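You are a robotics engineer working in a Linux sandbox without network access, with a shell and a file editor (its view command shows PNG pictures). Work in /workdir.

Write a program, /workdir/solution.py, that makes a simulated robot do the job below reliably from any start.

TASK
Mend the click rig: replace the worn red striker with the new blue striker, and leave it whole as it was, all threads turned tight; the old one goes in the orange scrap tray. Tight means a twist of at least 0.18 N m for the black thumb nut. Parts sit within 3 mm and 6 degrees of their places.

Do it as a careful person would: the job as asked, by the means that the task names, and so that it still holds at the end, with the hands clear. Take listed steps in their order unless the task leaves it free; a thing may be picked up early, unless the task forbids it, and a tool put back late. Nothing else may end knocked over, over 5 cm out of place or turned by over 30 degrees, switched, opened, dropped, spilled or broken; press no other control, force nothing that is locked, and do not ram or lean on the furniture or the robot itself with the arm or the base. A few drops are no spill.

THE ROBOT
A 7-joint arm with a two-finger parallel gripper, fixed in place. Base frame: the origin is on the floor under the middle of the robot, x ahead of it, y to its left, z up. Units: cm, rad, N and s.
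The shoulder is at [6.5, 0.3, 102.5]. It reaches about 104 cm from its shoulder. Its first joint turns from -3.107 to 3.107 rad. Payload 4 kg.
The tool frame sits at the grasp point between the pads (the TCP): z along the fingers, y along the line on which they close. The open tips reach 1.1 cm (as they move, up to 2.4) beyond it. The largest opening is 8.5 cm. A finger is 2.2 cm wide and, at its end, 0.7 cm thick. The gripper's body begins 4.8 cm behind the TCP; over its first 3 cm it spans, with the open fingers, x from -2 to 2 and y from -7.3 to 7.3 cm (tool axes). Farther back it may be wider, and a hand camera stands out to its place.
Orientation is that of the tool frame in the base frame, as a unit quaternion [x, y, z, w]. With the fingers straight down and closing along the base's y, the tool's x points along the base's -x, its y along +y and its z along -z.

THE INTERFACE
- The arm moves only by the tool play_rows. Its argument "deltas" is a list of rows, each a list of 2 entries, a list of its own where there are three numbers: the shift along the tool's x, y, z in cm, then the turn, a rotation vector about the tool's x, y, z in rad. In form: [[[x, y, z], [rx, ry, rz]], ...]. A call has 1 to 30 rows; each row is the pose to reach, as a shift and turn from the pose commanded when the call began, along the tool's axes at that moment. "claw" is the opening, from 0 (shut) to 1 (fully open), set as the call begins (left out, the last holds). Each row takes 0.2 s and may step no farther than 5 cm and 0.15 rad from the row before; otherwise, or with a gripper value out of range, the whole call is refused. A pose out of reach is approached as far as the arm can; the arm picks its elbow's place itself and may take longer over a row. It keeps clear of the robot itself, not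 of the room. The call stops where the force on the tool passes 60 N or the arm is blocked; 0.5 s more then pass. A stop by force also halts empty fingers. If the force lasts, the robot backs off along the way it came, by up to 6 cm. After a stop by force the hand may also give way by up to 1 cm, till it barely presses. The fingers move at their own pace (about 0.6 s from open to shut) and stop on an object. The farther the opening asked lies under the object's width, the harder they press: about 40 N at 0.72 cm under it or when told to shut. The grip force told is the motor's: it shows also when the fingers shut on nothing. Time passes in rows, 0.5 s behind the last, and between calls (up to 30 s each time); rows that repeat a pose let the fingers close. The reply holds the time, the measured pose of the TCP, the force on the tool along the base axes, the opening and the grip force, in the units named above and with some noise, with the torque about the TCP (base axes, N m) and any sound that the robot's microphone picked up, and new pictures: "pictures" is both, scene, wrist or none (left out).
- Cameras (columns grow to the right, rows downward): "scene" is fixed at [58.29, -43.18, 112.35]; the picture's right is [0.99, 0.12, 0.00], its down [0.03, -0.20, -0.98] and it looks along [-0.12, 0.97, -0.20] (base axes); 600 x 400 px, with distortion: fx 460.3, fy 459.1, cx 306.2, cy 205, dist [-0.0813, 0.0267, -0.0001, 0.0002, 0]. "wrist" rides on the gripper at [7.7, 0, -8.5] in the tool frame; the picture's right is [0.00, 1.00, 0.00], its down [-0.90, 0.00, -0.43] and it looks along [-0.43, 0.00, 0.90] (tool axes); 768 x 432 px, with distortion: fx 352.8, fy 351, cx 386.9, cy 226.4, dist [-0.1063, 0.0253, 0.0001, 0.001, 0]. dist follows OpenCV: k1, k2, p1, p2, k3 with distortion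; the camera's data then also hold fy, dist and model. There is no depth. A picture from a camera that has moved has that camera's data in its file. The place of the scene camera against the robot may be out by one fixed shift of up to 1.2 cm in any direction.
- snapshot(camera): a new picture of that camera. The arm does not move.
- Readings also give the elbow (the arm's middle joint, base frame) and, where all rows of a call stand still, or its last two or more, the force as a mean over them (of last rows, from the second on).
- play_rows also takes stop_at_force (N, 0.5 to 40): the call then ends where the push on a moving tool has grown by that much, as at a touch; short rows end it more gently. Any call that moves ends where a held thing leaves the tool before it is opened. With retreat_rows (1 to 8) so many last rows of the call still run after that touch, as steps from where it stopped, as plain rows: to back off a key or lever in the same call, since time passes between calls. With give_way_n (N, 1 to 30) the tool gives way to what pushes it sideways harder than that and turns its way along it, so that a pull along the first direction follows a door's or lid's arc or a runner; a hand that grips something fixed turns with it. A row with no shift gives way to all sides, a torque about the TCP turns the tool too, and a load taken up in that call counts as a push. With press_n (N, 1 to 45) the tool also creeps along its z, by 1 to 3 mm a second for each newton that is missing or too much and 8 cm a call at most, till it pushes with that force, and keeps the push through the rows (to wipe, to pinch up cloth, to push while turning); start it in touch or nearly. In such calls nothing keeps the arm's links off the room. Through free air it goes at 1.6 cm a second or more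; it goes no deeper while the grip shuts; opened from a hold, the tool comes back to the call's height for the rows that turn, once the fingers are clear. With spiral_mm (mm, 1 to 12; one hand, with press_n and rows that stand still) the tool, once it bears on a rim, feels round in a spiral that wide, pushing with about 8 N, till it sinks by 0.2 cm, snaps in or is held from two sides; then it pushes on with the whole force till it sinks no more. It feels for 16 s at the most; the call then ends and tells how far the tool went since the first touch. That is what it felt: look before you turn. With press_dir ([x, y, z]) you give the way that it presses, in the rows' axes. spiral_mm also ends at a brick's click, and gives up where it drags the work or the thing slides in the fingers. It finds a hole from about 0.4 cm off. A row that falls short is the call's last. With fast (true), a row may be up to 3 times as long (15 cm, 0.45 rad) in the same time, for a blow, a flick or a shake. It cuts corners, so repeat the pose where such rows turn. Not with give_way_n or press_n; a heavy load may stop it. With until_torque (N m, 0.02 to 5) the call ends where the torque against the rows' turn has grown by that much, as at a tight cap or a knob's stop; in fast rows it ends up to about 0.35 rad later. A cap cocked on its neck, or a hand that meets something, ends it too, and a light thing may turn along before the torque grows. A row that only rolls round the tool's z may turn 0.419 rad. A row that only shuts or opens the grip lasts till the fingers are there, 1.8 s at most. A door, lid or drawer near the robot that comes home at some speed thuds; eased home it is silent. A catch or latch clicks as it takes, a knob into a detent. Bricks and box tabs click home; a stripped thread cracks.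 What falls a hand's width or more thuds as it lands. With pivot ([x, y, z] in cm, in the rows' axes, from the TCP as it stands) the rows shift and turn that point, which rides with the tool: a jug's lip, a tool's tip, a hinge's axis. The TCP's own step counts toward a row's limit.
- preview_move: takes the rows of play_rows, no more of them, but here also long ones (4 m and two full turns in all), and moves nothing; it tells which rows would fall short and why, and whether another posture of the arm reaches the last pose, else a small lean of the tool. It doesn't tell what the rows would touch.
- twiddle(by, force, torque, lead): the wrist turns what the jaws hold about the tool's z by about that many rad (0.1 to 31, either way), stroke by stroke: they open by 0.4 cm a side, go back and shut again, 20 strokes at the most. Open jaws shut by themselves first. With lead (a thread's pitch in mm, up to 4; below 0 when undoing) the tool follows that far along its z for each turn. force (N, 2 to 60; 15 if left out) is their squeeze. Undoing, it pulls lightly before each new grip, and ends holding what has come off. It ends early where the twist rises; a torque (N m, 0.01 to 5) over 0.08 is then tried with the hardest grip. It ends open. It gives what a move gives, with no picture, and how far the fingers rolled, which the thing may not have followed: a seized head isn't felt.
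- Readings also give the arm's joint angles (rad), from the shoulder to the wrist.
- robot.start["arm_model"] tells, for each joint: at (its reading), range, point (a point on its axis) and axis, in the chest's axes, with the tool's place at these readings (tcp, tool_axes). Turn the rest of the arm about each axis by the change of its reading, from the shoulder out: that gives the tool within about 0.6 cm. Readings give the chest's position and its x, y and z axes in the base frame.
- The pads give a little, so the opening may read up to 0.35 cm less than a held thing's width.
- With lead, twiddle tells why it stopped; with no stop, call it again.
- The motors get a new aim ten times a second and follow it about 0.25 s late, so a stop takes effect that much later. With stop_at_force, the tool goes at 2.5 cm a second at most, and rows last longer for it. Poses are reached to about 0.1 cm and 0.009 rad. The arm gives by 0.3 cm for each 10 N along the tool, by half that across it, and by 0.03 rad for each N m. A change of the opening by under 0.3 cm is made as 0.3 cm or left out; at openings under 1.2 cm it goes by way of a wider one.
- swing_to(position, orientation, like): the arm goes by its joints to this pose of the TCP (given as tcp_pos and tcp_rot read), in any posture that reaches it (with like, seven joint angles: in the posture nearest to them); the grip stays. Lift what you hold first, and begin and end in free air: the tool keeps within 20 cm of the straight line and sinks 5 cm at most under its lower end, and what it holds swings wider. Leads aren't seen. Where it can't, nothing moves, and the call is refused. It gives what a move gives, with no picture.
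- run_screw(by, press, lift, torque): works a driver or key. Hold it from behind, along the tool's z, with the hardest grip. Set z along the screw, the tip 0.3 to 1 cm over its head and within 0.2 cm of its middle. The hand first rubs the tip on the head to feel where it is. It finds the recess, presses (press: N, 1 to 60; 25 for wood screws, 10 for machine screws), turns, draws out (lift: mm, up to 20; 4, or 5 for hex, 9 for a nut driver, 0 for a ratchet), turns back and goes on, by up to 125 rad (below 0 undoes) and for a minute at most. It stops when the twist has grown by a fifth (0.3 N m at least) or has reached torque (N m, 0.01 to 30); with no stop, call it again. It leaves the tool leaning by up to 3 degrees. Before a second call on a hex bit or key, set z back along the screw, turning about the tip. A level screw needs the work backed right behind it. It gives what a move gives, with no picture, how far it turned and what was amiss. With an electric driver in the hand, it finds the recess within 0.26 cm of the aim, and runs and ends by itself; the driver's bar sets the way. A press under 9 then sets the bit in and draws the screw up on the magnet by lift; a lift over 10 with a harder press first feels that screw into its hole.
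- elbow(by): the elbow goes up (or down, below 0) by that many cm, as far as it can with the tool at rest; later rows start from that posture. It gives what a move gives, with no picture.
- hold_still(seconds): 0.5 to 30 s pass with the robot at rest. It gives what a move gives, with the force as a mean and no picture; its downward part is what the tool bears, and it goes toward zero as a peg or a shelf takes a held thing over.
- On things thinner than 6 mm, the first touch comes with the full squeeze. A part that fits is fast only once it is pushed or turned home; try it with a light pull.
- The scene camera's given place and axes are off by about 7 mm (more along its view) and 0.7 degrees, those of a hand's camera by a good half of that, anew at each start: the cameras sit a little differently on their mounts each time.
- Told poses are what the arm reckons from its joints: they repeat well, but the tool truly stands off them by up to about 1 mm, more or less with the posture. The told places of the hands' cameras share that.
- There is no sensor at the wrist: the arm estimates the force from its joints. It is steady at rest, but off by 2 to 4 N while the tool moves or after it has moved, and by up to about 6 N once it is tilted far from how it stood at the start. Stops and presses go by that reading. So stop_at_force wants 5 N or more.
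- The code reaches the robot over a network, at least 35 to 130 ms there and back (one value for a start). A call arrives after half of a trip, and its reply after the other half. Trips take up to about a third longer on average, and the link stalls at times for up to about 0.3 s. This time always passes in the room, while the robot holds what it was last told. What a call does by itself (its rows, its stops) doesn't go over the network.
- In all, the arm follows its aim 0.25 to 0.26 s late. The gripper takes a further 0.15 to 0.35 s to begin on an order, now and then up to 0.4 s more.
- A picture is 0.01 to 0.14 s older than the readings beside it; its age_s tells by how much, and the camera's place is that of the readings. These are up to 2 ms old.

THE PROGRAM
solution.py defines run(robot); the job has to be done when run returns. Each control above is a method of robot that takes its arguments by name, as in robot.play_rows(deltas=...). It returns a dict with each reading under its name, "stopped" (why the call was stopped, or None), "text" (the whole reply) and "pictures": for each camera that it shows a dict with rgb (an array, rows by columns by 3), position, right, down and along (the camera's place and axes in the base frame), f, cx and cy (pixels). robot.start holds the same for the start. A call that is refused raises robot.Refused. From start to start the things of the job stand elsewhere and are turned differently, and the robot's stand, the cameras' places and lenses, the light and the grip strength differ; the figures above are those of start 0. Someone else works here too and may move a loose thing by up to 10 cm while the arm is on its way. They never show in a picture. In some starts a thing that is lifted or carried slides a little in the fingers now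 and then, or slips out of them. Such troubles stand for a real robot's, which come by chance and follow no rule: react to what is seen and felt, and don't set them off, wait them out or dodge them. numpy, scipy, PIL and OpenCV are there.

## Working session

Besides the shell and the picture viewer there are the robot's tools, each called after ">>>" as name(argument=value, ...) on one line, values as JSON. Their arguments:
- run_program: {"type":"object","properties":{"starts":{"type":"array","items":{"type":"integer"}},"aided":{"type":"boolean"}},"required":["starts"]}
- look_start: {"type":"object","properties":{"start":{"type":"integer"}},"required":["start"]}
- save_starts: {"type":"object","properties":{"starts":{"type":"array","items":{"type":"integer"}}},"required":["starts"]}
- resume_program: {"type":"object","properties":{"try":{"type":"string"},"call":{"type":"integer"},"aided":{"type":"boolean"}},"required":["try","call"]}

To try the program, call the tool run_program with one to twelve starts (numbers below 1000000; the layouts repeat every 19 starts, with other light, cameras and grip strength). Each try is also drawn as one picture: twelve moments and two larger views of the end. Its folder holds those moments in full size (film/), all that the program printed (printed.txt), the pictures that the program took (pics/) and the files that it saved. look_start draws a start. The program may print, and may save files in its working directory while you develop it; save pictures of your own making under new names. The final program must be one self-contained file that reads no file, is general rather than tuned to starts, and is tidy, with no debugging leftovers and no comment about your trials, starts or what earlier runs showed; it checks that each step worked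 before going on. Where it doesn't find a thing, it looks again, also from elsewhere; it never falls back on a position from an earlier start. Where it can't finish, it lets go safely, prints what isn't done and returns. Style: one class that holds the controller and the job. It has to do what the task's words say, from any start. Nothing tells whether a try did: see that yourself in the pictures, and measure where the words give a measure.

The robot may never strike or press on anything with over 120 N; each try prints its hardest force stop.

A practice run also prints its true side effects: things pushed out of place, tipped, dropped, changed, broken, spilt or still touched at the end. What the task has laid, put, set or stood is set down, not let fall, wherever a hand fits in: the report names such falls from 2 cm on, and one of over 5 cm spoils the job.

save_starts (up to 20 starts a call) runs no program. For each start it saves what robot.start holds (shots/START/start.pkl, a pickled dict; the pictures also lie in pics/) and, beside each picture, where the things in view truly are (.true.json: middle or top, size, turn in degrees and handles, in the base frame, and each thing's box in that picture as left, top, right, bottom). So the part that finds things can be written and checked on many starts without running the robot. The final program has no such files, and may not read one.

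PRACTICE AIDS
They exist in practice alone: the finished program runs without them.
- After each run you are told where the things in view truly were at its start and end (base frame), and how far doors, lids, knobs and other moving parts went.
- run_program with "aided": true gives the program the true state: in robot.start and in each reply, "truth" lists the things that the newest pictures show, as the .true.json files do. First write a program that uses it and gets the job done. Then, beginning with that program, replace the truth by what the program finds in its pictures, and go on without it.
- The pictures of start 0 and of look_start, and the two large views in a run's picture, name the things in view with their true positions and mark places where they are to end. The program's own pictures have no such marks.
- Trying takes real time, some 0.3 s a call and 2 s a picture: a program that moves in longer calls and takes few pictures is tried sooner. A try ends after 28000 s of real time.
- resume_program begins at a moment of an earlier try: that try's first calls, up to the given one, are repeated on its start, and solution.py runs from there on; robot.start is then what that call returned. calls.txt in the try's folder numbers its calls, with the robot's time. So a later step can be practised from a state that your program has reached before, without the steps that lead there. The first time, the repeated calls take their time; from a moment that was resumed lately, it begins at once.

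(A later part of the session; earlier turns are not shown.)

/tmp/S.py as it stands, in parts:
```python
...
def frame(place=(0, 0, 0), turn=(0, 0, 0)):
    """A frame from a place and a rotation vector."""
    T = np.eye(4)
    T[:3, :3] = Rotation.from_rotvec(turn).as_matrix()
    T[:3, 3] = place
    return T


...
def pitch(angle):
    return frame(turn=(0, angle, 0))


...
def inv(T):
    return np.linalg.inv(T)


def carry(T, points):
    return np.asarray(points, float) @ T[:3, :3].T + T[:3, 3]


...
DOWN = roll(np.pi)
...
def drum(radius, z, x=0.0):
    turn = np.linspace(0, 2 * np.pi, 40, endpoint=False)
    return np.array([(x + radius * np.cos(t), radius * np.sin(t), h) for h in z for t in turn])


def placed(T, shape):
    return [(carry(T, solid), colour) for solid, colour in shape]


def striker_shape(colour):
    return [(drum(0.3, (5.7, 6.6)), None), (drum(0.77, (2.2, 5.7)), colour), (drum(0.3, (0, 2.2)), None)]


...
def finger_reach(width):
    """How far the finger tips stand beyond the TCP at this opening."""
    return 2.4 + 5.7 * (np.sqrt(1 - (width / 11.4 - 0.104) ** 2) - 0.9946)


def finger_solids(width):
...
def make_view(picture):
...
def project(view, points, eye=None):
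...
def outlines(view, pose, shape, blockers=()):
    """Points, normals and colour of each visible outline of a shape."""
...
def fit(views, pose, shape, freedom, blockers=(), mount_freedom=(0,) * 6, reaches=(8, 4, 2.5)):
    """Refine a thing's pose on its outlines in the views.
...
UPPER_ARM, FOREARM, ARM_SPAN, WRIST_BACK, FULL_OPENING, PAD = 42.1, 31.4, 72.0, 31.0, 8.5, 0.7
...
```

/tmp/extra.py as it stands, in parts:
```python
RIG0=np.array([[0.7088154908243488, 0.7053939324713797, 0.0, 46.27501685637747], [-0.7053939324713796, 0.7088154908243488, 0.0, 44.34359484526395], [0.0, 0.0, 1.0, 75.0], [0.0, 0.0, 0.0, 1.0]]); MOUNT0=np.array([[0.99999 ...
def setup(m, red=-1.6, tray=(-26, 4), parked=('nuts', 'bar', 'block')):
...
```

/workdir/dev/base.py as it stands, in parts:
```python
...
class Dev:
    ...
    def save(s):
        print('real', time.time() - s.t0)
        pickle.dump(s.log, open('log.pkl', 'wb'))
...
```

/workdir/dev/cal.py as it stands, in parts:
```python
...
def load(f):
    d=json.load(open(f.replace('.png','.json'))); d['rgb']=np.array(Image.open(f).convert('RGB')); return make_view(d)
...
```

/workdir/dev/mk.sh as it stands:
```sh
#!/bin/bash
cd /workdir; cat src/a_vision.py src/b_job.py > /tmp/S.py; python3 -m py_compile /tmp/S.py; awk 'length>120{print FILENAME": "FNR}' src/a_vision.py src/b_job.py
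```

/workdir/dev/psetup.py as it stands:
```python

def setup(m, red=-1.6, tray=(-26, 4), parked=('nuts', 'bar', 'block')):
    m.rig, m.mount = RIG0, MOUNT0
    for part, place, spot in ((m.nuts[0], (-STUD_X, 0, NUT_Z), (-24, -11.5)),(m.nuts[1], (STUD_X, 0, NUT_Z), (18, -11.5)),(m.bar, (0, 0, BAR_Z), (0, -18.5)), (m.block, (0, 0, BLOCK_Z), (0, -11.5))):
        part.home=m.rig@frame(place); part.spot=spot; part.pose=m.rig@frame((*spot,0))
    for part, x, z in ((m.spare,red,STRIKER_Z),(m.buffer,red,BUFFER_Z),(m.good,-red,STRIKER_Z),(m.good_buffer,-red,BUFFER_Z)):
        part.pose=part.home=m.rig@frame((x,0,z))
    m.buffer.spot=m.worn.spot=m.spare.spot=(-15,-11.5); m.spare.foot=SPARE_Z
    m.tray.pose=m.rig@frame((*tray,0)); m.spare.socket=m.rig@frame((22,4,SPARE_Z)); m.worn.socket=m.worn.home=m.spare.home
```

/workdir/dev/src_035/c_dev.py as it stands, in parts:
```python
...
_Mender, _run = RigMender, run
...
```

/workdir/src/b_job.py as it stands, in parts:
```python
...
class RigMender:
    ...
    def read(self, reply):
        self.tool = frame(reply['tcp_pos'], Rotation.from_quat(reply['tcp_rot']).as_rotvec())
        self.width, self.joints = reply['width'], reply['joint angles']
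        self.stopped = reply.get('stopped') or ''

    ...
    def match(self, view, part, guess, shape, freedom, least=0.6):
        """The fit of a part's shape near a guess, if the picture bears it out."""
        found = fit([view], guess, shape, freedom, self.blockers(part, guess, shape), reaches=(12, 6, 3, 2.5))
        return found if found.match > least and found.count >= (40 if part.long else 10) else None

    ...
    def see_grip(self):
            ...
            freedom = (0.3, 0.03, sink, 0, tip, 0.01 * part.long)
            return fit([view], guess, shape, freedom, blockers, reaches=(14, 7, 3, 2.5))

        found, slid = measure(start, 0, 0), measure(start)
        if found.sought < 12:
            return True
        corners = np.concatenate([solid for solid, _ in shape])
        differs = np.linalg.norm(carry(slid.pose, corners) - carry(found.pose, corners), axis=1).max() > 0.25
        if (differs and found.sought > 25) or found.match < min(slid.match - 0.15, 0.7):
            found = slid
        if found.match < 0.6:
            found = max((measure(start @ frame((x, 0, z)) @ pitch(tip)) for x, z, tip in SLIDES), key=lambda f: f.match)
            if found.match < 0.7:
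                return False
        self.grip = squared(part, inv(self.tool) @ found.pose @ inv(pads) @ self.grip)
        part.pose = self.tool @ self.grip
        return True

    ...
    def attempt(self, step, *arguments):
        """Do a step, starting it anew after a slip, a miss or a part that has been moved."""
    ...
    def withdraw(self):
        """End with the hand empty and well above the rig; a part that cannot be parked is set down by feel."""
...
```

```bash
cd /workdir && cut -c1-150 runs/040_start808/trace.txt | grep -v '^      fit' | grep -v 'hold_\|preview\|snap' | sed -n '28,400p' | awk '/TOUCH|---|!!!|grip|sight/' | uniq | awk '{k=substr($0,1,14); if (k==pk && k ~ /grip/) next; print; pk=k}' | head -120 | cut -c1-130
```

```text
    sight new striker lying [ 17.94 -18.46   0.  ] y-150.4 up0.000 err [-0.08  0.13 -0.03] tilt 90
--- pick new striker
    sight new striker lying [ 18.12 -18.34   0.  ] y-150.6 up0.000 err [ 0.11  0.24 -0.03] tilt 90
--- park new striker
--- seat new striker
    grip True [-3.02 -0.03  4.93] p-51.6 err [20.38  4.1   1.32] tilt 0
[41] play_ t=775.2 [23.94  3.52  6.19] y165.5 w=1.56 Fz=1.7 stop_at_force=6.00 stopped in row 6 TOUCH
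    grip True [-3.02 -0.03  4.93] p-51.6 err [20.33  4.11 -3.33] tilt 0
--- release 
--- find new striker
    sight new striker standing [22.07  4.    0.7 ] y165.1 up1.000 err [-0.05  0.11  0.  ] tilt 0
--- pick new striker
    sight new striker standing [22.12  4.05  0.7 ] y165.1 up1.000 err [-0.    0.16  0.  ] tilt 0
--- seat new striker
    grip True [-0.41 -0.    6.62] p-0.7 err [-0.45  0.1  -0.59] tilt 0
[62] play_ t=815.0 [-1.28 -0.02 12.45] y0.0 w=1.6 Fz=1.8 stop_at_force=6.00 stopped in row 16 TOUCH
    grip True [-0.45 -0.    6.62] p-0.7 err [-0.46  0.1  -0.6 ] tilt 1
[66] play_ t=820.7 [-1.3  -0.05 12.46] y0.0 w=1.6 Fz=0.8 stop_at_force=6.00 stopped in row 13 TOUCH
    grip True [-0.42  0.    6.62] p-0.7 err [-0.46  0.14 -0.61] tilt 1
[70] play_ t=826.2 [-1.24 -0.01 12.47] y0.0 w=1.6 Fz=1.2 stop_at_force=6.00 stopped in row 12 TOUCH
    grip True [-0.44 -0.01  6.62] p-0.7 err [-0.47  0.02 -0.53] tilt 1
[74] play_ t=831.8 [-1.35  0.05 12.45] y0.0 w=1.6 Fz=0.4 stop_at_force=6.00 stopped in row 13 TOUCH
    grip True [-0.47 -0.    6.62] p-0.7 err [-0.55  0.1  -0.54] tilt 1
[78] play_ t=837.2 [-1.2  -0.06 12.46] y0.0 w=1.6 Fz=1.8 stop_at_force=6.00 stopped in row 12 TOUCH
    grip True [-0.42 -0.01  6.62] p-0.7 err [-0.44  0.05 -0.59] tilt 1
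[82] play_ t=843.0 [-1.17  0.07 12.44] y0.0 w=1.6 Fz=1.0 stop_at_force=6.00 stopped in row 13 TOUCH
    grip True [-0.39 -0.    6.62] p-0.7 err [-0.44  0.05 -0.6 ] tilt 1
[86] play_ t=848.7 [-1.46  0.   12.31] y0.0 w=1.6 Fz=1.4 stop_at_force=6.00 stopped in row 13 TOUCH
    grip True [-0.39 -0.    6.62] p-0.7 err [-0.38  0.04 -0.6 ] tilt 0
!!! seat: the new striker would not go on its seat
--- regroup 
--- park new striker
--- seat new striker
    grip True [-0.48 -0.01  6.62] p-0.7 err [-0.44  0.15 -0.55] tilt 2
[96] play_ t=865.9 [22.54  4.01  9.07] y0.2 w=1.56 Fz=1.3 stop_at_force=6.00 stopped in row 16 TOUCH
    grip True [-0.48 -0.    6.62] p-0.7 err [-0.45  0.07 -0.6 ] tilt 2
[100] play_ t=871.5 [22.54  4.    9.09] y0.2 w=1.56 Fz=1.0 stop_at_force=6.00 stopped in row 13 TOUCH
    grip True [-0.46  0.01  6.62] p-0.7 err [-0.46  0.07 -0.54] tilt 2
[104] play_ t=877.2 [22.69  4.07  9.07] y0.2 w=1.56 Fz=1.0 stop_at_force=6.00 stopped in row 14 TOUCH
    grip True [-0.46  0.    6.62] p-0.7 err [-0.42  0.15 -0.49] tilt 2
[108] play_ t=882.8 [22.5   4.15  9.07] y0.2 w=1.56 Fz=1.6 stop_at_force=6.00 stopped in row 13 TOUCH
    grip True [-0.45 -0.    6.62] p-0.7 err [-0.45  0.09 -0.51] tilt 2
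[112] play_ t=888.5 [22.61  3.92  9.07] y0.2 w=1.56 Fz=1.2 stop_at_force=6.00 stopped in row 13 TOUCH
    grip True [-0.45 -0.01  6.62] p-0.7 err [-0.47  0.15 -0.49] tilt 2
[116] play_ t=894.4 [22.69  4.14  9.07] y0.2 w=1.56 Fz=0.0 stop_at_force=6.00 stopped in row 14 TOUCH
    grip True [-0.44 -0.02  6.62] p-0.7 err [-0.42  0.2  -0.58] tilt 2
[120] play_ t=900.0 [22.49  4.03  9.09] y0.2 w=1.56 Fz=1.3 stop_at_force=6.00 stopped in row 13 TOUCH
    grip True [-0.46 -0.01  6.62] p-0.7 err [-0.45  0.15 -0.53] tilt 2
[124] play_ t=905.6 [22.71  4.04  9.07] y0.2 w=1.56 Fz=2.1 stop_at_force=6.00 stopped in row 13 TOUCH
    grip True [-0.47  0.    6.62] p-0.7 err [-0.37  0.13 -0.54] tilt 2
[128] play_ t=911.3 [22.61  4.07  9.08] y0.2 w=1.56 Fz=0.9 stop_at_force=6.00 stopped in row 13 TOUCH
    grip True [-0.4   0.    6.62] p-0.7 err [-0.32  0.12 -0.38] tilt 2
[132] play_ t=916.8 [22.67  3.98  9.2 ] y0.2 w=1.56 Fz=1.4 stop_at_force=6.00 stopped in row 12 TOUCH
    grip True [-0.36  0.    6.62] p-0.7 err [-0.38  0.18 -0.37] tilt 2
[136] play_ t=922.0 [22.62  4.17  9.18] y0.2 w=1.56 Fz=1.5 stop_at_force=6.00 stopped in row 12 TOUCH
    grip True [-0.42  0.01  6.62] p-0.7 err [-0.41  0.12 -0.48] tilt 2
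[140] play_ t=927.2 [22.56  4.01  9.21] y0.2 w=1.56 Fz=1.3 stop_at_force=6.00 stopped in row 12 TOUCH
    grip True [-0.4  -0.    6.62] p-0.7 err [-0.39  0.19 -0.44] tilt 2
[144] play_ t=932.4 [22.77  4.03  9.2 ] y0.2 w=1.56 Fz=1.8 stop_at_force=6.00 stopped in row 12 TOUCH
    grip True [-0.4  -0.    6.62] p-0.7 err [-0.38  0.16 -0.4 ] tilt 2
[148] play_ t=937.4 [22.58  4.21  9.19] y0.2 w=1.56 Fz=1.5 stop_at_force=6.00 stopped in row 11 TOUCH
    grip True [-0.39 -0.01  6.62] p-0.7 err [-0.44  0.14 -0.39] tilt 2
[152] play_ t=942.6 [22.57  3.96  9.2 ] y0.2 w=1.56 Fz=2.0 stop_at_force=6.00 stopped in row 12 TOUCH
    grip True [-0.39 -0.01  6.62] p-0.7 err [-0.38  0.12 -0.43] tilt 2
[156] play_ t=948.0 [22.77  4.19  9.2 ] y0.2 w=1.56 Fz=1.5 stop_at_force=6.00 stopped in row 13 TOUCH
    grip True [-0.41 -0.04  6.62] p-0.7 err [-0.39  0.14 -0.37] tilt 2
[160] play_ t=953.1 [22.5   4.05  9.23] y0.2 w=1.56 Fz=1.0 stop_at_force=6.00 stopped in row 11 TOUCH
    grip True [-0.4  -0.03  6.62] p-0.7 err [-0.37  0.19 -0.45] tilt 2
[164] play_ t=958.4 [22.72  3.91  9.18] y0.2 w=1.56 Fz=0.3 stop_at_force=6.00 stopped in row 12 TOUCH
    grip True [-0.39 -0.04  6.62] p-0.7 err [-0.41  0.19 -0.48] tilt 2
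[168] play_ t=963.5 [22.64  4.2   9.2 ] y0.2 w=1.56 Fz=2.8 stop_at_force=6.00 stopped in row 11 TOUCH
    grip True [-0.4  -0.03  6.62] p-0.7 err [-0.42  0.16 -0.37] tilt 2
[172] play_ t=968.9 [22.64  4.02  9.21] y0.2 w=1.56 Fz=0.8 stop_at_force=6.00 stopped in row 13 TOUCH
    grip True [-0.4  -0.03  6.62] p-0.7 err [-0.35  0.18 -0.4 ] tilt 2
[176] play_ t=974.2 [22.63  3.98  9.2 ] y0.2 w=1.56 Fz=0.0 stop_at_force=6.00 stopped in row 12 TOUCH
    grip True [-0.39 -0.03  6.62] p-0.7 err [-0.31  0.16 -0.43] tilt 2
[180] play_ t=979.5 [22.74  4.05  9.2 ] y0.2 w=1.56 Fz=0.3 stop_at_force=6.00 stopped in row 12 TOUCH
    grip True [-0.43 -0.01  6.62] p-0.7 err [-0.39  0.11 -0.49] tilt 2
[184] play_ t=984.7 [22.6   4.06  9.2 ] y0.2 w=1.56 Fz=0.9 stop_at_force=6.00 stopped in row 12 TOUCH
    grip True [-0.41 -0.02  6.62] p-0.7 err [-0.42  0.16 -0.45] tilt 2
[188] play_ t=990.0 [22.69  3.98  9.18] y0.2 w=1.56 Fz=0.2 stop_at_force=6.00 stopped in row 13 TOUCH
    grip True [-0.4  -0.03  6.62] p-0.7 err [-0.35  0.09 -0.49] tilt 2
[192] play_ t=995.3 [22.73  4.17  9.18] y0.2 w=1.56 Fz=1.9 stop_at_force=6.00 stopped in row 12 TOUCH
    grip True [-0.4  -0.02  6.62] p-0.7 err [-0.4   0.12 -0.48] tilt 2
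[196] play_ t=1000.7 [22.54  3.97  9.16] y0.2 w=1.56 Fz=1.1 stop_at_force=6.00 stopped in row 13 TOUCH
    grip True [-0.41 -0.01  6.62] p-0.7 err [-0.37  0.12 -0.43] tilt 2
[200] play_ t=1006.3 [22.88  4.01  9.2 ] y0.2 w=1.56 Fz=-0.5 stop_at_force=6.00 stopped in row 14 TOUCH
    grip True [-0.42 -0.01  6.62] p-0.7 err [-0.38  0.19 -0.45] tilt 2
[204] play_ t=1011.4 [22.64  4.2   9.19] y0.2 w=1.56 Fz=1.4 stop_at_force=6.00 stopped in row 12 TOUCH
    grip True [-0.41  0.    6.62] p-0.7 err [-0.39  0.15 -0.44] tilt 2
[208] play_ t=1017.0 [22.76  3.93  9.17] y0.2 w=1.56 Fz=0.2 stop_at_force=6.00 stopped in row 13 TOUCH
    grip True [-0.4  -0.01  6.62] p-0.7 err [-0.39  0.19 -0.4 ] tilt 2
[212] play_ t=1022.1 [22.89  4.22  9.2 ] y0.2 w=1.56 Fz=2.8 stop_at_force=6.00 stopped in row 12 TOUCH
    grip True [-0.39  0.    6.62] p-0.7 err [-0.33  0.12 -0.47] tilt 2
[216] play_ t=1027.5 [22.54  4.05  9.19] y0.2 w=1.56 Fz=0.7 stop_at_force=6.00 stopped in row 12 TOUCH
    grip True [-0.37 -0.    6.62] p-0.7 err [-0.36  0.11 -0.39] tilt 2
[220] play_ t=1032.8 [22.88  3.96  9.18] y0.2 w=1.56 Fz=1.4 stop_at_force=6.00 stopped in row 12 TOUCH
    grip True [-0.39 -0.01  6.62] p-0.7 err [-0.4   0.19 -0.4 ] tilt 2
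[224] play_ t=1038.2 [22.8   4.3   9.17] y0.2 w=1.56 Fz=2.1 stop_at_force=6.00 stopped in row 13 TOUCH
    grip True [-0.42 -0.02  6.62] p-0.7 err [-0.38  0.13 -0.38] tilt 2
[228] play_ t=1043.7 [22.71  3.81  9.18] y0.2 w=1.56 Fz=1.6 stop_at_force=6.00 stopped in row 12 TOUCH
    grip True [-0.4  -0.01  6.62] p-0.7 err [-0.43  0.17 -0.42] tilt 2
[232] play_ t=1049.2 [23.05  4.08  9.18] y0.2 w=1.56 Fz=0.5 stop_at_force=6.00 stopped in row 13 TOUCH
    grip True [-0.4  -0.01  6.62] p-0.7 err [-0.37  0.12 -0.39] tilt 2
[236] play_ t=1054.9 [22.62  4.18  9.17] y0.2 w=1.56 Fz=0.8 stop_at_force=6.00 stopped in row 13 TOUCH
    grip True [-0.4   0.    6.62] p-0.7 err [-0.37  0.15 -0.45] tilt 2
[240] play_ t=1060.5 [22.87  3.82  9.17] y0.2 w=1.56 Fz=0.5 stop_at_force=6.00 stopped in row 13 TOUCH
    grip True [-0.39 -0.    6.62] p-0.7 err [-0.39  0.2  -0.51] tilt 2
[244] play_ t=1066.2 [22.94  4.34  9.18] y0.2 w=1.56 Fz=0.7 stop_at_force=6.00 stopped in row 13 TOUCH
    grip True [-0.42 -0.02  6.62] p-0.7 err [-0.4   0.1  -0.46] tilt 2
[248] play_ t=1072.0 [22.71  3.93  9.18] y0.2 w=1.56 Fz=1.0 stop_at_force=6.00 stopped in row 13 TOUCH
!!! seat: the new striker would not go on its seat
!!! park: there is no free place for the new striker
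--- seat new striker
    grip True [-0.4  -0.05  6.62] p-0.7 err [-0.46  0.12 -0.51] tilt 2
[257] play_ t=1085.8 [-0.75 -0.06 12.55] y0.2 w=1.56 Fz=1.3 stop_at_force=6.00 stopped in row 15 TOUCH
    grip True [-0.41 -0.05  6.62] p-0.7 err [-0.42  0.1  -0.45] tilt 2
[261] play_ t=1091.0 [-0.81 -0.1  12.54] y0.2 w=1.56 Fz=0.1 stop_at_force=6.00 stopped in row 12 TOUCH
    grip True [-0.42 -0.04  6.62] p-0.7 err [-0.44  0.11 -0.44] tilt 2
[265] play_ t=1096.3 [-0.72 -0.08 12.55] y0.2 w=1.56 Fz=1.3 stop_at_force=6.00 stopped in row 12 TOUCH
```

```bash
cd /workdir && sed -n '/^\[52\]/,/^\[66\]/p' runs/040_start808/trace.txt | cut -c1-150; cat > dev/t17.py <<'E'
from off import *
from PIL import Image
log,_=pickle.load(open('/workdir/runs/040_start808/log.pkl','rb'))
exec(open('cal808.txt').read())
ims=[]
for n in [k for k in range(58,100) if log[k][0]=='snapshot'][::3][:4]:
    r=log[n][2]; v=make_view(r['pictures']['wrist']); v.eye=v.told@MOUNT0
    tool=frame(log[n-1][2]['tcp_pos'],Rotation.from_quat(log[n-1][2]['tcp_rot']).as_rotvec()); v.hand=[carry(tool,s) for s in finger_solids(1.6)]
    im=r['pictures']['wrist']['rgb'].copy(); im=cv2.resize(im[200:380,330:450],None,fx=3,fy=3,interpolation=cv2.INTER_CUBIC)
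    for g,c in (((0,0,6.0),(255,255,0)),((-.41,0,6.62),(255,0,0))):
        P=tool@frame(g)@DOWN
        for pts,nrm,c_ in outlines(v,P,striker_shape('blue')):
            for q in project(v,carry(P,pts)): cv2.circle(im,tuple(((q-(330,200))*3+1).round().astype(int)),1,c,-1)
    ims.append(im)
Image.fromarray(np.hstack(ims)).save('/workdir/v/m1.png')
E
cd dev && python3 t17.py
```

```text
[52] play_ t=795.5 [22.14  3.97 10.92] y0.1 w=3.43 Fz=0.6  
[53] play_ t=798.7 [22.14  4.08  6.73] y0.1 w=3.43 Fz=0.3 stop_at_force=10.00 
[54] play_ t=800.0 [22.15  4.08  6.76] y0.1 w=1.6 Fz=0.7 claw=0.00 
[55] play_ t=802.8 [22.19  4.09  9.92] y0.1 w=1.6 Fz=-1.8 stop_at_force=20.00 
--- seat new striker
[56] preview 21 every row is in reach
[57] preview 21 every row is in reach
[58] play_ t=807.8 [-1.53  0.03 18.2 ] y0.1 w=1.6 Fz=-1.2  
[59] play_ t=808.9 [-1.51  0.03 14.83] y0.1 w=1.6 Fz=0.0  
[60] snap wrist
      fit m0.59 n10
      fit m0.56 n10
      fit m0.74 n14
      fit m0.58 n11
      fit m0.61 n11
      fit m0.56 n10
      fit m0.63 n12
      fit m0.53 n8
      fit m0.65 n11
    grip True [-0.41 -0.    6.62] p-0.7 err [-0.45  0.1  -0.59] tilt 0
[61] play_ t=811.2 [-1.32 -0.   13.55] y0.0 w=1.6 Fz=1.1 stop_at_force=10.00 
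[62] play_ t=815.0 [-1.28 -0.02 12.45] y0.0 w=1.6 Fz=1.8 stop_at_force=6.00 stopped in row 16 TOUCH
[63] play_ t=816.1 [-1.25  0.01 13.32] y0.0 w=1.6 Fz=-1.1  
[64] snap wrist
      fit m0.72 n13
      fit m0.67 n12
    grip True [-0.45 -0.    6.62] p-0.7 err [-0.46  0.1  -0.6 ] tilt 1
[65] play_ t=817.4 [-1.26 -0.   13.32] y0.0 w=1.6 Fz=-1.0 stop_at_force=10.00 
[66] play_ t=820.7 [-1.3  -0.05 12.46] y0.0 w=1.6 Fz=0.8 stop_at_force=6.00 stopped in row 13 TOUCH
```

View /workdir/v/m1.png

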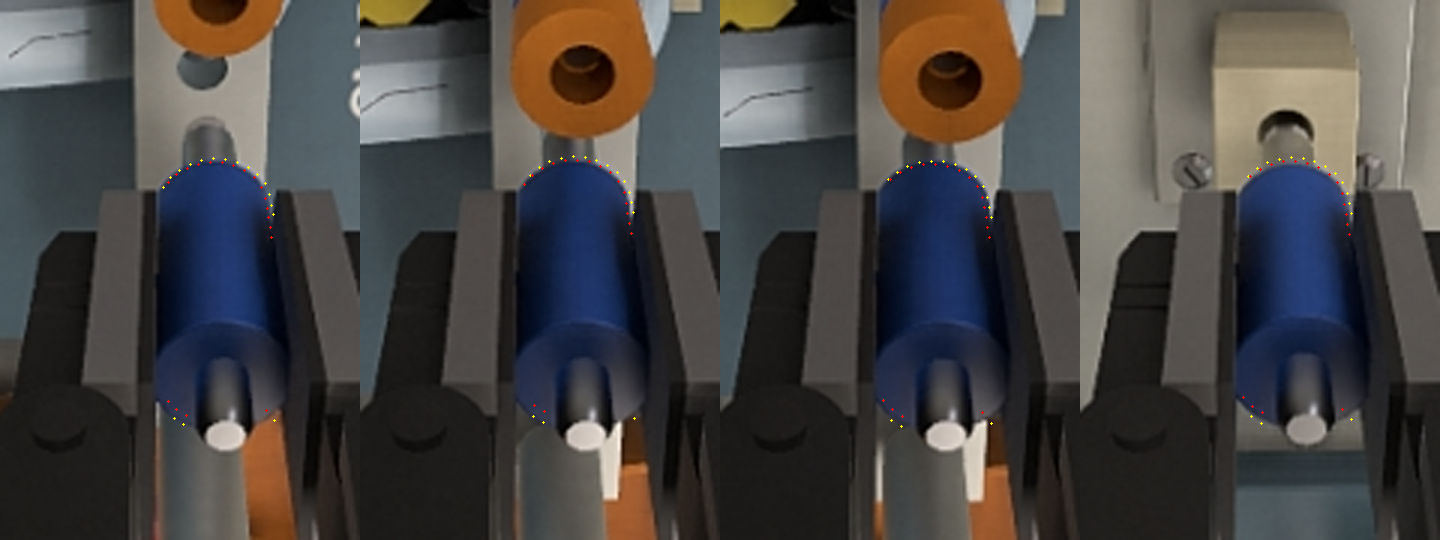

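```bash
cd /workdir && cat > dev/g3.py <<'E'
import re,glob,collections,numpy as np
D=collections.defaultdict(list)
for f in sorted(glob.glob('/workdir/runs/0*/trace.txt')):
    run=f.split('/')[-2]
    if int(run[:3])<11 or int(run[:3])>36: continue
    L=open(f).read().split('\n'); name=None; fits=[]; first=True; dirty=False
    for l in L:
        m=re.match(r'--- (pick|seat|park) (.*)',l)
        if m:
            name=m[2]
            if m[1]=='pick': first=True; touched=False
        if 'TOUCH' in l: touched=True
        if l.startswith('=== step'): dirty=False
        if 'lying' in l or 'upturned' in l: dirty=True
        if '] snap' in l: fits=[]
        m=re.match(r'\s+fit m(\S+) n(\d+)',l)
        if m: fits.append((float(m[1]),int(m[2])))
        m=re.match(r'\s+grip (\w+) \[(.*?)\] p(\S+) ?(.*)',l)
        if m and name and not dirty and not touched:
            D[name.split()[-1]].append((run,m[1],np.array(m[2].split(),float),float(m[3]),fits[:],m[4]))
for k,v in D.items():
    P=np.array([e[2] for e in v]); P[:,0]=np.abs(P[:,0]) if k in('bar','block') else P[:,0]; med=np.median(P,0); M=np.array([e[4][0][0] for e in v if e[4]])
    print('##',k,len(v),med,'mad',np.median(abs(P-med),0),'match pct',np.percentile(M,(1,5,25,50)).round(2))
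    for e,p in zip(v,P):
        if (abs(p-med)[[0,2]].max()>0.25 and abs(e[3])<10) or e[1]!='True' or (e[4] and e[4][0][0]<0.62): print('  ',e[0],e[1],(p-med).round(2),e[3],e[4][:3],len(e[4]),e[5])
E
python3 dev/g3.py | cut -c1-170 | head -90
```

```text
## nut 175 [0.02 0.   2.72] mad [0.04 0.02 0.02] match pct [0.35 0.55 0.87 0.97]
   013_start197 True [0.07 0.   0.3 ] 0.7 [(0.57, 33), (0.98, 57)] 2 err [0.04 0.04 0.01] tilt 0
   013_start197 True [-0.06  0.    0.3 ] 0.4 [(0.6, 35), (0.98, 57)] 2 err [-0.01  0.04 -0.04] tilt 1
   013_start201 True [-0.1   0.    0.41] -1.0 [(0.57, 34), (0.98, 61)] 2 err [ 0.02  0.   -0.11] tilt 1
   014_start305 True [0.   0.04 0.29] 0.2 [(0.49, 30), (1.0, 62)] 2 
   014_start313 True [ 0.02 -0.03  0.42] 0.1 [(0.42, 25), (1.0, 60)] 2 
   014_start315 True [0.   0.01 0.3 ] -0.2 [(0.61, 34), (0.96, 54)] 2 
   014_start317 True [-0.11  0.05  0.34] 0.2 [(0.45, 25), (0.98, 56)] 2 
   014_start317 True [-0.01  0.04  0.31] 0.2 [(0.68, 38), (0.98, 56)] 2 
   014_start318 True [-0.08 -0.01  0.3 ] -0.8 [(0.66, 40), (1.0, 60)] 2 
   014_start319 True [0.02 0.04 0.27] 0.5 [(0.75, 42), (0.98, 55)] 2 
   018_start104 True [-0.07 -0.01  0.29] -0.8 [(0.6, 35), (0.88, 53)] 2 err [ 0.01 -0.07 -0.1 ] tilt 1
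   020_start419 True [ 0.08 -0.06  0.72] 0.7 [(0.39, 22), (0.1, 6), (0.95, 55)] 9 
   020_start419 True [ 0.02 -0.05  0.91] 1.4 [(0.07, 4), (0.12, 7), (0.95, 55)] 9 
   020_start420 True [ 0.   -0.    0.22] 1.5 [(0.57, 33), (0.86, 50)] 2 
   020_start421 True [-0.08  0.01  0.37] 0.7 [(0.55, 30), (0.98, 55)] 2 
   020_start421 True [-0.03  0.04  0.35] 0.4 [(0.55, 30), (0.98, 54)] 2 
   020_start422 True [-0.07  0.    0.26] 0.4 [(0.62, 35), (0.96, 53)] 2 
   020_start427 True [ 0.01 -0.    0.3 ] 0.1 [(0.53, 31), (1.0, 60)] 2 
   020_start430 True [-0.05  0.02  0.27] 0.6 [(0.71, 41), (0.97, 56)] 2 
   022_start513 True [ 0.01 -0.    0.27] 0.6 [(0.8, 43), (1.0, 54)] 2 
   022_start529 True [-0.02 -0.02  0.34] 0.8 [(0.5, 28), (1.0, 57)] 2 
   022_start531 True [-0.06 -0.05 -0.46] -0.9 [(0.24, 12), (1.0, 52)] 2 
## bar 136 [2.01 0.   2.52] mad [0.02 0.02 0.02] match pct [0.69 0.76 0.83 0.9 ]
   013_start190 True [-0.03  0.    0.26] 2.2 [(0.76, 133), (0.75, 138)] 2 err [ 0.01  0.01 -0.01] tilt 2
   013_start206 True [-0.02  0.    0.43] 3.3 [(0.72, 120), (0.75, 135)] 2 err [ 0.17  0.08 -0.01] tilt 3
   018_start105 True [-0.02 -0.02  0.33] 3.2 [(0.77, 137), (0.77, 148)] 2 err [-0.08  0.02 -0.04] tilt 2
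   020_start426 True [ 0.02 -0.03  0.27] 2.7 [(0.76, 130), (0.77, 140)] 2 
   022_start513 True [-0.04 -0.01  0.26] 2.9 [(0.79, 138), (0.91, 165)] 2 
## block 133 [2.   0.   3.04] mad [0.02 0.02 0.02] match pct [0.65 0.76 0.86 0.92]
   013_start192 True [-0.06  0.    0.49] 3.7 [(0.64, 97), (0.81, 135)] 2 err [ 0.09  0.04 -0.03] tilt 3
   020_start422 True [ 0.   -0.03  0.34] 2.7 [(0.77, 118), (0.96, 159)] 2 
   020_start424 True [-0.06  0.03  0.34] 3.1 [(0.67, 102), (0.79, 129)] 2 
   022_start513 True [ 0.01 -0.01  0.35] 3.1 [(0.76, 113), (0.86, 140)] 2 
   022_start523 True [-0.01  0.    0.1 ] 0.4 [(0.61, 92), (0.92, 142)] 2 
## buffer 99 [ 0.   -0.01  2.67] mad [0.03 0.03 0.01] match pct [0.84 0.89 1.   1.  ]
   014_start305 True [ 0.2   0.04 -0.28] -0.7 [(0.89, 31), (1.0, 37)] 2 
   016_start313 True [ 0.1  -0.02 -0.31] 0.0 [(0.77, 24), (1.0, 30)] 2 err [ 0.13 -0.01  0.02] tilt 0
   016_start313 True [ 0.1  -0.05 -0.3 ] 0.2 [(0.94, 29), (1.0, 31)] 2 err [0.21 0.03 0.03] tilt 0
   016_start313 True [ 0.12 -0.06 -0.3 ] 0.2 [(1.0, 30), (1.0, 30)] 2 err [0.18 0.08 0.04] tilt 0
   016_start313 True [ 0.13 -0.03 -0.3 ] 0.2 [(1.0, 30), (1.0, 31)] 2 err [ 0.14 -0.02 -0.01] tilt 0
## striker 85 [-0.01  0.    6.03] mad [0.03 0.01 0.02] match pct [0.61 0.69 0.79 0.82]
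   022_start516 False [0.02 0.04 0.03] -0.0 [(0.42, 8), (0.44, 8), (0.39, 7)] 9 
```

```bash
cd /workdir/dev && cat > g4.py <<'E'
from off import *
import re,os
out=[]
for f in sorted(glob.glob('/workdir/runs/0*/trace.txt')):
    d=os.path.dirname(f); run=d.split('/')[-1]
    if int(run[:3])<11 or not os.path.exists(d+'/log.pkl') or run[:3] in ('015','016','017','019','039'): continue
    L=open(f).read().split('\n'); name=None; snap=None; items=[]; touched=False
    for l in L:
        m=re.match(r'--- (pick|seat|park) (.*)',l)
        if m:
            name=m[2]
            if m[1]=='pick': touched=False
        if 'TOUCH' in l: touched=True
        m=re.match(r'\[(\d+)\] snap',l)
        if m: snap=int(m[1])
        m=re.match(r'\s+grip (\w+) \[(.*?)\] p(\S+)',l)
        if m and snap and name and 'striker' in name and abs(float(m[3]))<3 and (not touched or (run[:3]=='040' and snap in (64,98,102))): items.append((name,snap)); snap=None
    if not items: continue
    log,cal=pickle.load(open(d+'/log.pkl','rb'))
    if cal is None:
        n=d.split('start')[-1]
        if not os.path.exists(f'cal{n}.txt'): continue
        exec(open(f'cal{n}.txt').read()); cal=(RIG0,MOUNT0)
    for name,snap in items:
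        r=log[snap][2]; prev=next(e[2] for e in log[snap-1::-1] if 'tcp_pos' in e[2] and e[0]!='preview_move')
        tool=frame(prev['tcp_pos'],Rotation.from_quat(prev['tcp_rot']).as_rotvec())
        out.append(dict(run=run,snap=snap,name=name,tool=tool,width=prev['width'],pic=r['pictures']['wrist'],cal=cal))
pickle.dump(out,open('/tmp/grips2.pkl','wb')); print(len(out))
E
python3 g4.py; cat > g5.py <<'E'
from off import *
import S
G=pickle.load(open('/tmp/grips2.pkl','rb'))
_es=S.edge_strength
def es(inner,outer,colour):
    if colour.startswith('shiny '):
        return np.maximum(_es(inner,outer,colour[6:]),0.3*_es(inner,outer,'steel'))
    return _es(inner,outer,colour)
S.edge_strength=es
top=np.r_[drum(0.28,(5.7,6.3)),drum(0.2,[6.6])]
shapes={'old':lambda c:striker_shape(c),'shiny':lambda c:striker_shape('shiny '+c),
 'shiny+top':lambda c:[(top,'steel'),(drum(0.77,(2.2,5.7)),'shiny '+c),(drum(0.33,(0.1,2.2)),None)],
 'shiny+both':lambda c:[(top,'steel'),(drum(0.77,(2.2,5.7)),'shiny '+c),(drum(0.33,(0.1,2.2)),'steel')]}
V=[]
for o in G:
    v=make_view(o['pic']); v.eye=v.told@o['cal'][1]; v.hand=[carry(o['tool'],s) for s in finger_solids(o['width'])]; V.append(v)
pads=frame((0,0,finger_reach(1.6)-PAD)); true=frame((0,0,6.03))@DOWN
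for key,mk in shapes.items():
  for label,grip in (('prior ok',true),('slid .4',frame((0,0,-0.4))@true),('pitch .15',pads@pitch(0.15)@inv(pads)@true),('pitch -.15',pads@pitch(-0.15)@inv(pads)@true)):
    R=[]
    for o,v in zip(G,V):
        shape=placed(inv(pads)@grip,mk('red' if 'worn' in o['name'] else 'blue')); row=[]
        for fr in ((0.3,0.03,0,0,0,0),(0.3,0.03,0.3,0,0.05,0)):
            f=fit([v],o['tool']@pads,shape,fr,(),reaches=(14,7,3,2.5)); g=inv(o['tool'])@f.pose@inv(pads)@grip
            row+=[f.match,g[0,3],g[2,3]-6.03]
        R.append(row)
    R=np.array(R); P=np.percentile(R,(0,5,50,95,100),axis=0)
    print(f'{key:11}{label:11} m',P[:3,0].round(2),'x',P[[1,2,3],1].round(2),'| free m',P[:3,3].round(2),'x',P[:,4].round(2),'z',P[[1,2,3],5].round(2))
E
time python3 g5.py
```

```text
73
old        prior ok    m [0.56 0.7  0.83] x [-0.09 -0.02  0.04] | free m [0.56 0.72 0.87] x [-0.22 -0.14 -0.06  0.02  0.15] z [-0.01  0.04  0.1 ]
old        slid .4     m [0.59 0.67 0.79] x [0.13 0.2  0.26] | free m [0.61 0.7  0.81] x [-0.17 -0.08  0.09  0.18  0.32] z [-0.32 -0.23 -0.07]
old        pitch .15   m [0.5  0.62 0.76] x [0.32 0.39 0.44] | free m [0.5  0.62 0.75] x [-0.07  0.17  0.36  0.43  0.57] z [-0.13 -0.08  0.14]
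old        pitch -.15  m [0.62 0.73 0.81] x [-0.45 -0.38 -0.33] | free m [0.67 0.75 0.81] x [-0.51 -0.49 -0.36 -0.14 -0.04] z [-0.16  0.    0.11]
shiny      prior ok    m [0.56 0.73 0.88] x [-0.09 -0.02  0.04] | free m [0.67 0.83 1.  ] x [-0.26 -0.17 -0.08 -0.01  0.04] z [0.   0.06 0.12]
shiny      slid .4     m [0.59 0.73 0.82] x [0.13 0.2  0.26] | free m [0.53 0.72 0.93] x [-0.15 -0.09  0.    0.25  0.29] z [-0.36 -0.15 -0.07]
shiny      pitch .15   m [0.5  0.7  0.81] x [0.32 0.39 0.44] | free m [0.53 0.67 0.81] x [-0.08 -0.01  0.3   0.4   0.54] z [-0.12 -0.01  0.36]
shiny      pitch -.15  m [0.62 0.73 0.82] x [-0.45 -0.39 -0.33] | free m [0.67 0.74 0.85] x [-0.51 -0.48 -0.32 -0.09 -0.03] z [-0.22 -0.03  0.09]
shiny+top  prior ok    m [0.47 0.51 0.65] x [-0.08 -0.01  0.05] | free m [0.66 0.69 0.79] x [-0.31 -0.17 -0.09 -0.03  0.  ] z [0.01 0.08 0.18]
shiny+top  slid .4     m [0.32 0.43 0.56] x [0.13 0.21 0.26] | free m [0.3  0.38 0.55] x [-0.13 -0.09  0.74  0.96  1.  ] z [-1.13 -0.81 -0.02]
shiny+top  pitch .15   m [0.36 0.39 0.49] x [0.32 0.39 0.45] | free m [0.38 0.45 0.73] x [-0.35 -0.21 -0.12  0.84  0.92] z [-0.54  0.26  0.37]
shiny+top  pitch -.15  m [0.28 0.4  0.6 ] x [-0.83 -0.39 -0.34] | free m [0.6  0.62 0.78] x [-0.45 -0.19 -0.05  0.01  0.04] z [-0.25 -0.13 -0.02]
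shiny+both prior ok    m [0.41 0.51 0.67] x [-0.08 -0.    0.06] | free m [0.61 0.67 0.77] x [-0.31 -0.17 -0.09 -0.02 -0.01] z [-0.03  0.13  0.23]
shiny+both slid .4     m [0.4  0.48 0.6 ] x [0.13 0.2  0.27] | free m [0.31 0.36 0.56] x [-0.13 -0.1   0.46  0.89  0.96] z [-1.16 -0.73  0.09]
shiny+both pitch .15   m [0.35 0.39 0.48] x [0.32 0.39 0.45] | free m [0.38 0.42 0.7 ] x [-0.26 -0.2  -0.1   0.86  0.96] z [-0.57  0.2   0.39]
shiny+both pitch -.15  m [0.22 0.32 0.54] x [-0.81 -0.4  -0.35] | free m [0.46 0.58 0.74] x [-0.46 -0.26 -0.05  0.02  0.04] z [-0.2  -0.07  0.05]
real	1m37.788s
user	1m37.756s
sys	0m0.164s
```

```bash
cd /workdir && python3 - <<'E'
p='src/b_job.py'; s=open(p).read()
def rep(a,b):
    global s
    assert s.count(a)==1,a
    s=s.replace(a,b)
rep("""        if (differs and found.sought > 25) or found.match < min(slid.match - 0.15, 0.7):
            found = slid
        if found.match < 0.6:
""","""        telling = found.sought > 25
        if (differs and telling) or found.match < min(slid.match - 0.15, 0.7):
            found = slid
        if found.match < (0.6 if telling else 0.3):
""")
open(p,'w').write(s)
E
dev/mk.sh
cat > dev/p804.py <<'E'

def mend(m):
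    setup(m)
    for p in (m.block, m.bar, m.nuts[0]): p.pose = p.home
    m.nuts[1].pose = m.rig @ frame((17, -10, 3))
    m.attempt(m.screw_on, m.nuts[1]); print('done')
    m.withdraw()
_Mender.mend = mend
E
cat dev/cal804.txt dev/psetup.py dev/p804.py > /tmp/extra.py; dev/build.sh dev /tmp/extra.py
```

```text
1585 solution.py
```

>>> resume_program(try="035_start804", call=322, aided=true)

```text
start 804: the program ran to its end; ended at 1392 s after 69 calls; force stops 0; side effects: none; picture: runs/041_start804/film.png
truly, at the start (base frame, cm): new blue striker middle [71.8, 17.3, 79.0], turned -45.0 degrees; blue striker middle [54.5, 28.9, 82.4], turned -45.0 degrees; orange buffer middle [52.3, 31.2, 85.5], turned -45.0 degrees; orange buffer middle [54.5, 28.9, 85.5], turned -45.0 degrees; white coil block middle [53.4, 30.1, 87.7], turned -45.0 degrees; yellow clamp bar middle [53.4, 30.1, 89.3], turned -45.0 degrees; black thumb nut middle [47.2, 36.3, 90.4], turned -45.0 degrees; black thumb nut middle [59.6, 23.8, 90.4], turned -45.0 degrees; worn red striker middle [52.3, 31.2, 82.4], turned -45.0 degrees; orange scrap tray top [37.8, 51.3, 75.4], turned -45.0 degrees
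truly, at the end (base frame, cm): new blue striker middle [52.3, 31.2, 82.4], turned -45.0 degrees; blue striker middle [54.5, 28.9, 82.4], turned -45.0 degrees; orange buffer middle [52.3, 31.2, 85.5], turned -45.0 degrees; orange buffer middle [54.5, 28.9, 85.5], turned -45.0 degrees; white coil block middle [53.5, 30.0, 87.7], turned -45.0 degrees; yellow clamp bar middle [53.4, 30.1, 89.3], turned -45.0 degrees; black thumb nut middle [47.2, 36.3, 90.4], turned 33.0 degrees; black thumb nut middle [59.6, 23.8, 90.4], turned -172.0 degrees; worn red striker middle [36.7, 51.5, 76.2], turned 90.0 degrees; orange scrap tray top [37.8, 51.3, 75.4], turned -45.0 degrees; right mouse button middle [53.3, 32.5, 78.9], turned to -0.0 degrees (shut 0.0, open 1.0); left mouse button middle [55.9, 30.0, 78.9], turned to -0.0 degrees (shut 0.0, open 1.0); finished mouse middle [56.5, 33.1, 78.1], turned -45.0 degrees; white palm cover middle [59.2, 35.9, 78.6], turned -45.0 degrees; orange scrap tray middle [37.8, 51.3, 76.2], turned -45.0 degrees
truly, parts that move: left mouse button turns from 0 (shut) to 1 (open) degrees: -0 at the start, -0 to -0 on the way, -0 at the end; right mouse button turns from 0 (shut) to 1 (open) degrees: -0 at the start, -0 to -0 on the way, -0 at the end; yellow thumb button slides from 0 (shut) to 1 (open) mm: -0 at the start, -0 to -0 on the way, -0 at the end; scroll wheel turns from 0 (shut) to 360 (open) degrees: -0 at the start, -0 to -0 on the way, -0 at the end; yellow speed button slides from 0 (shut) to 1 (open) mm: -0 at the start, -0 to -0 on the way, -0 at the end
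done
```

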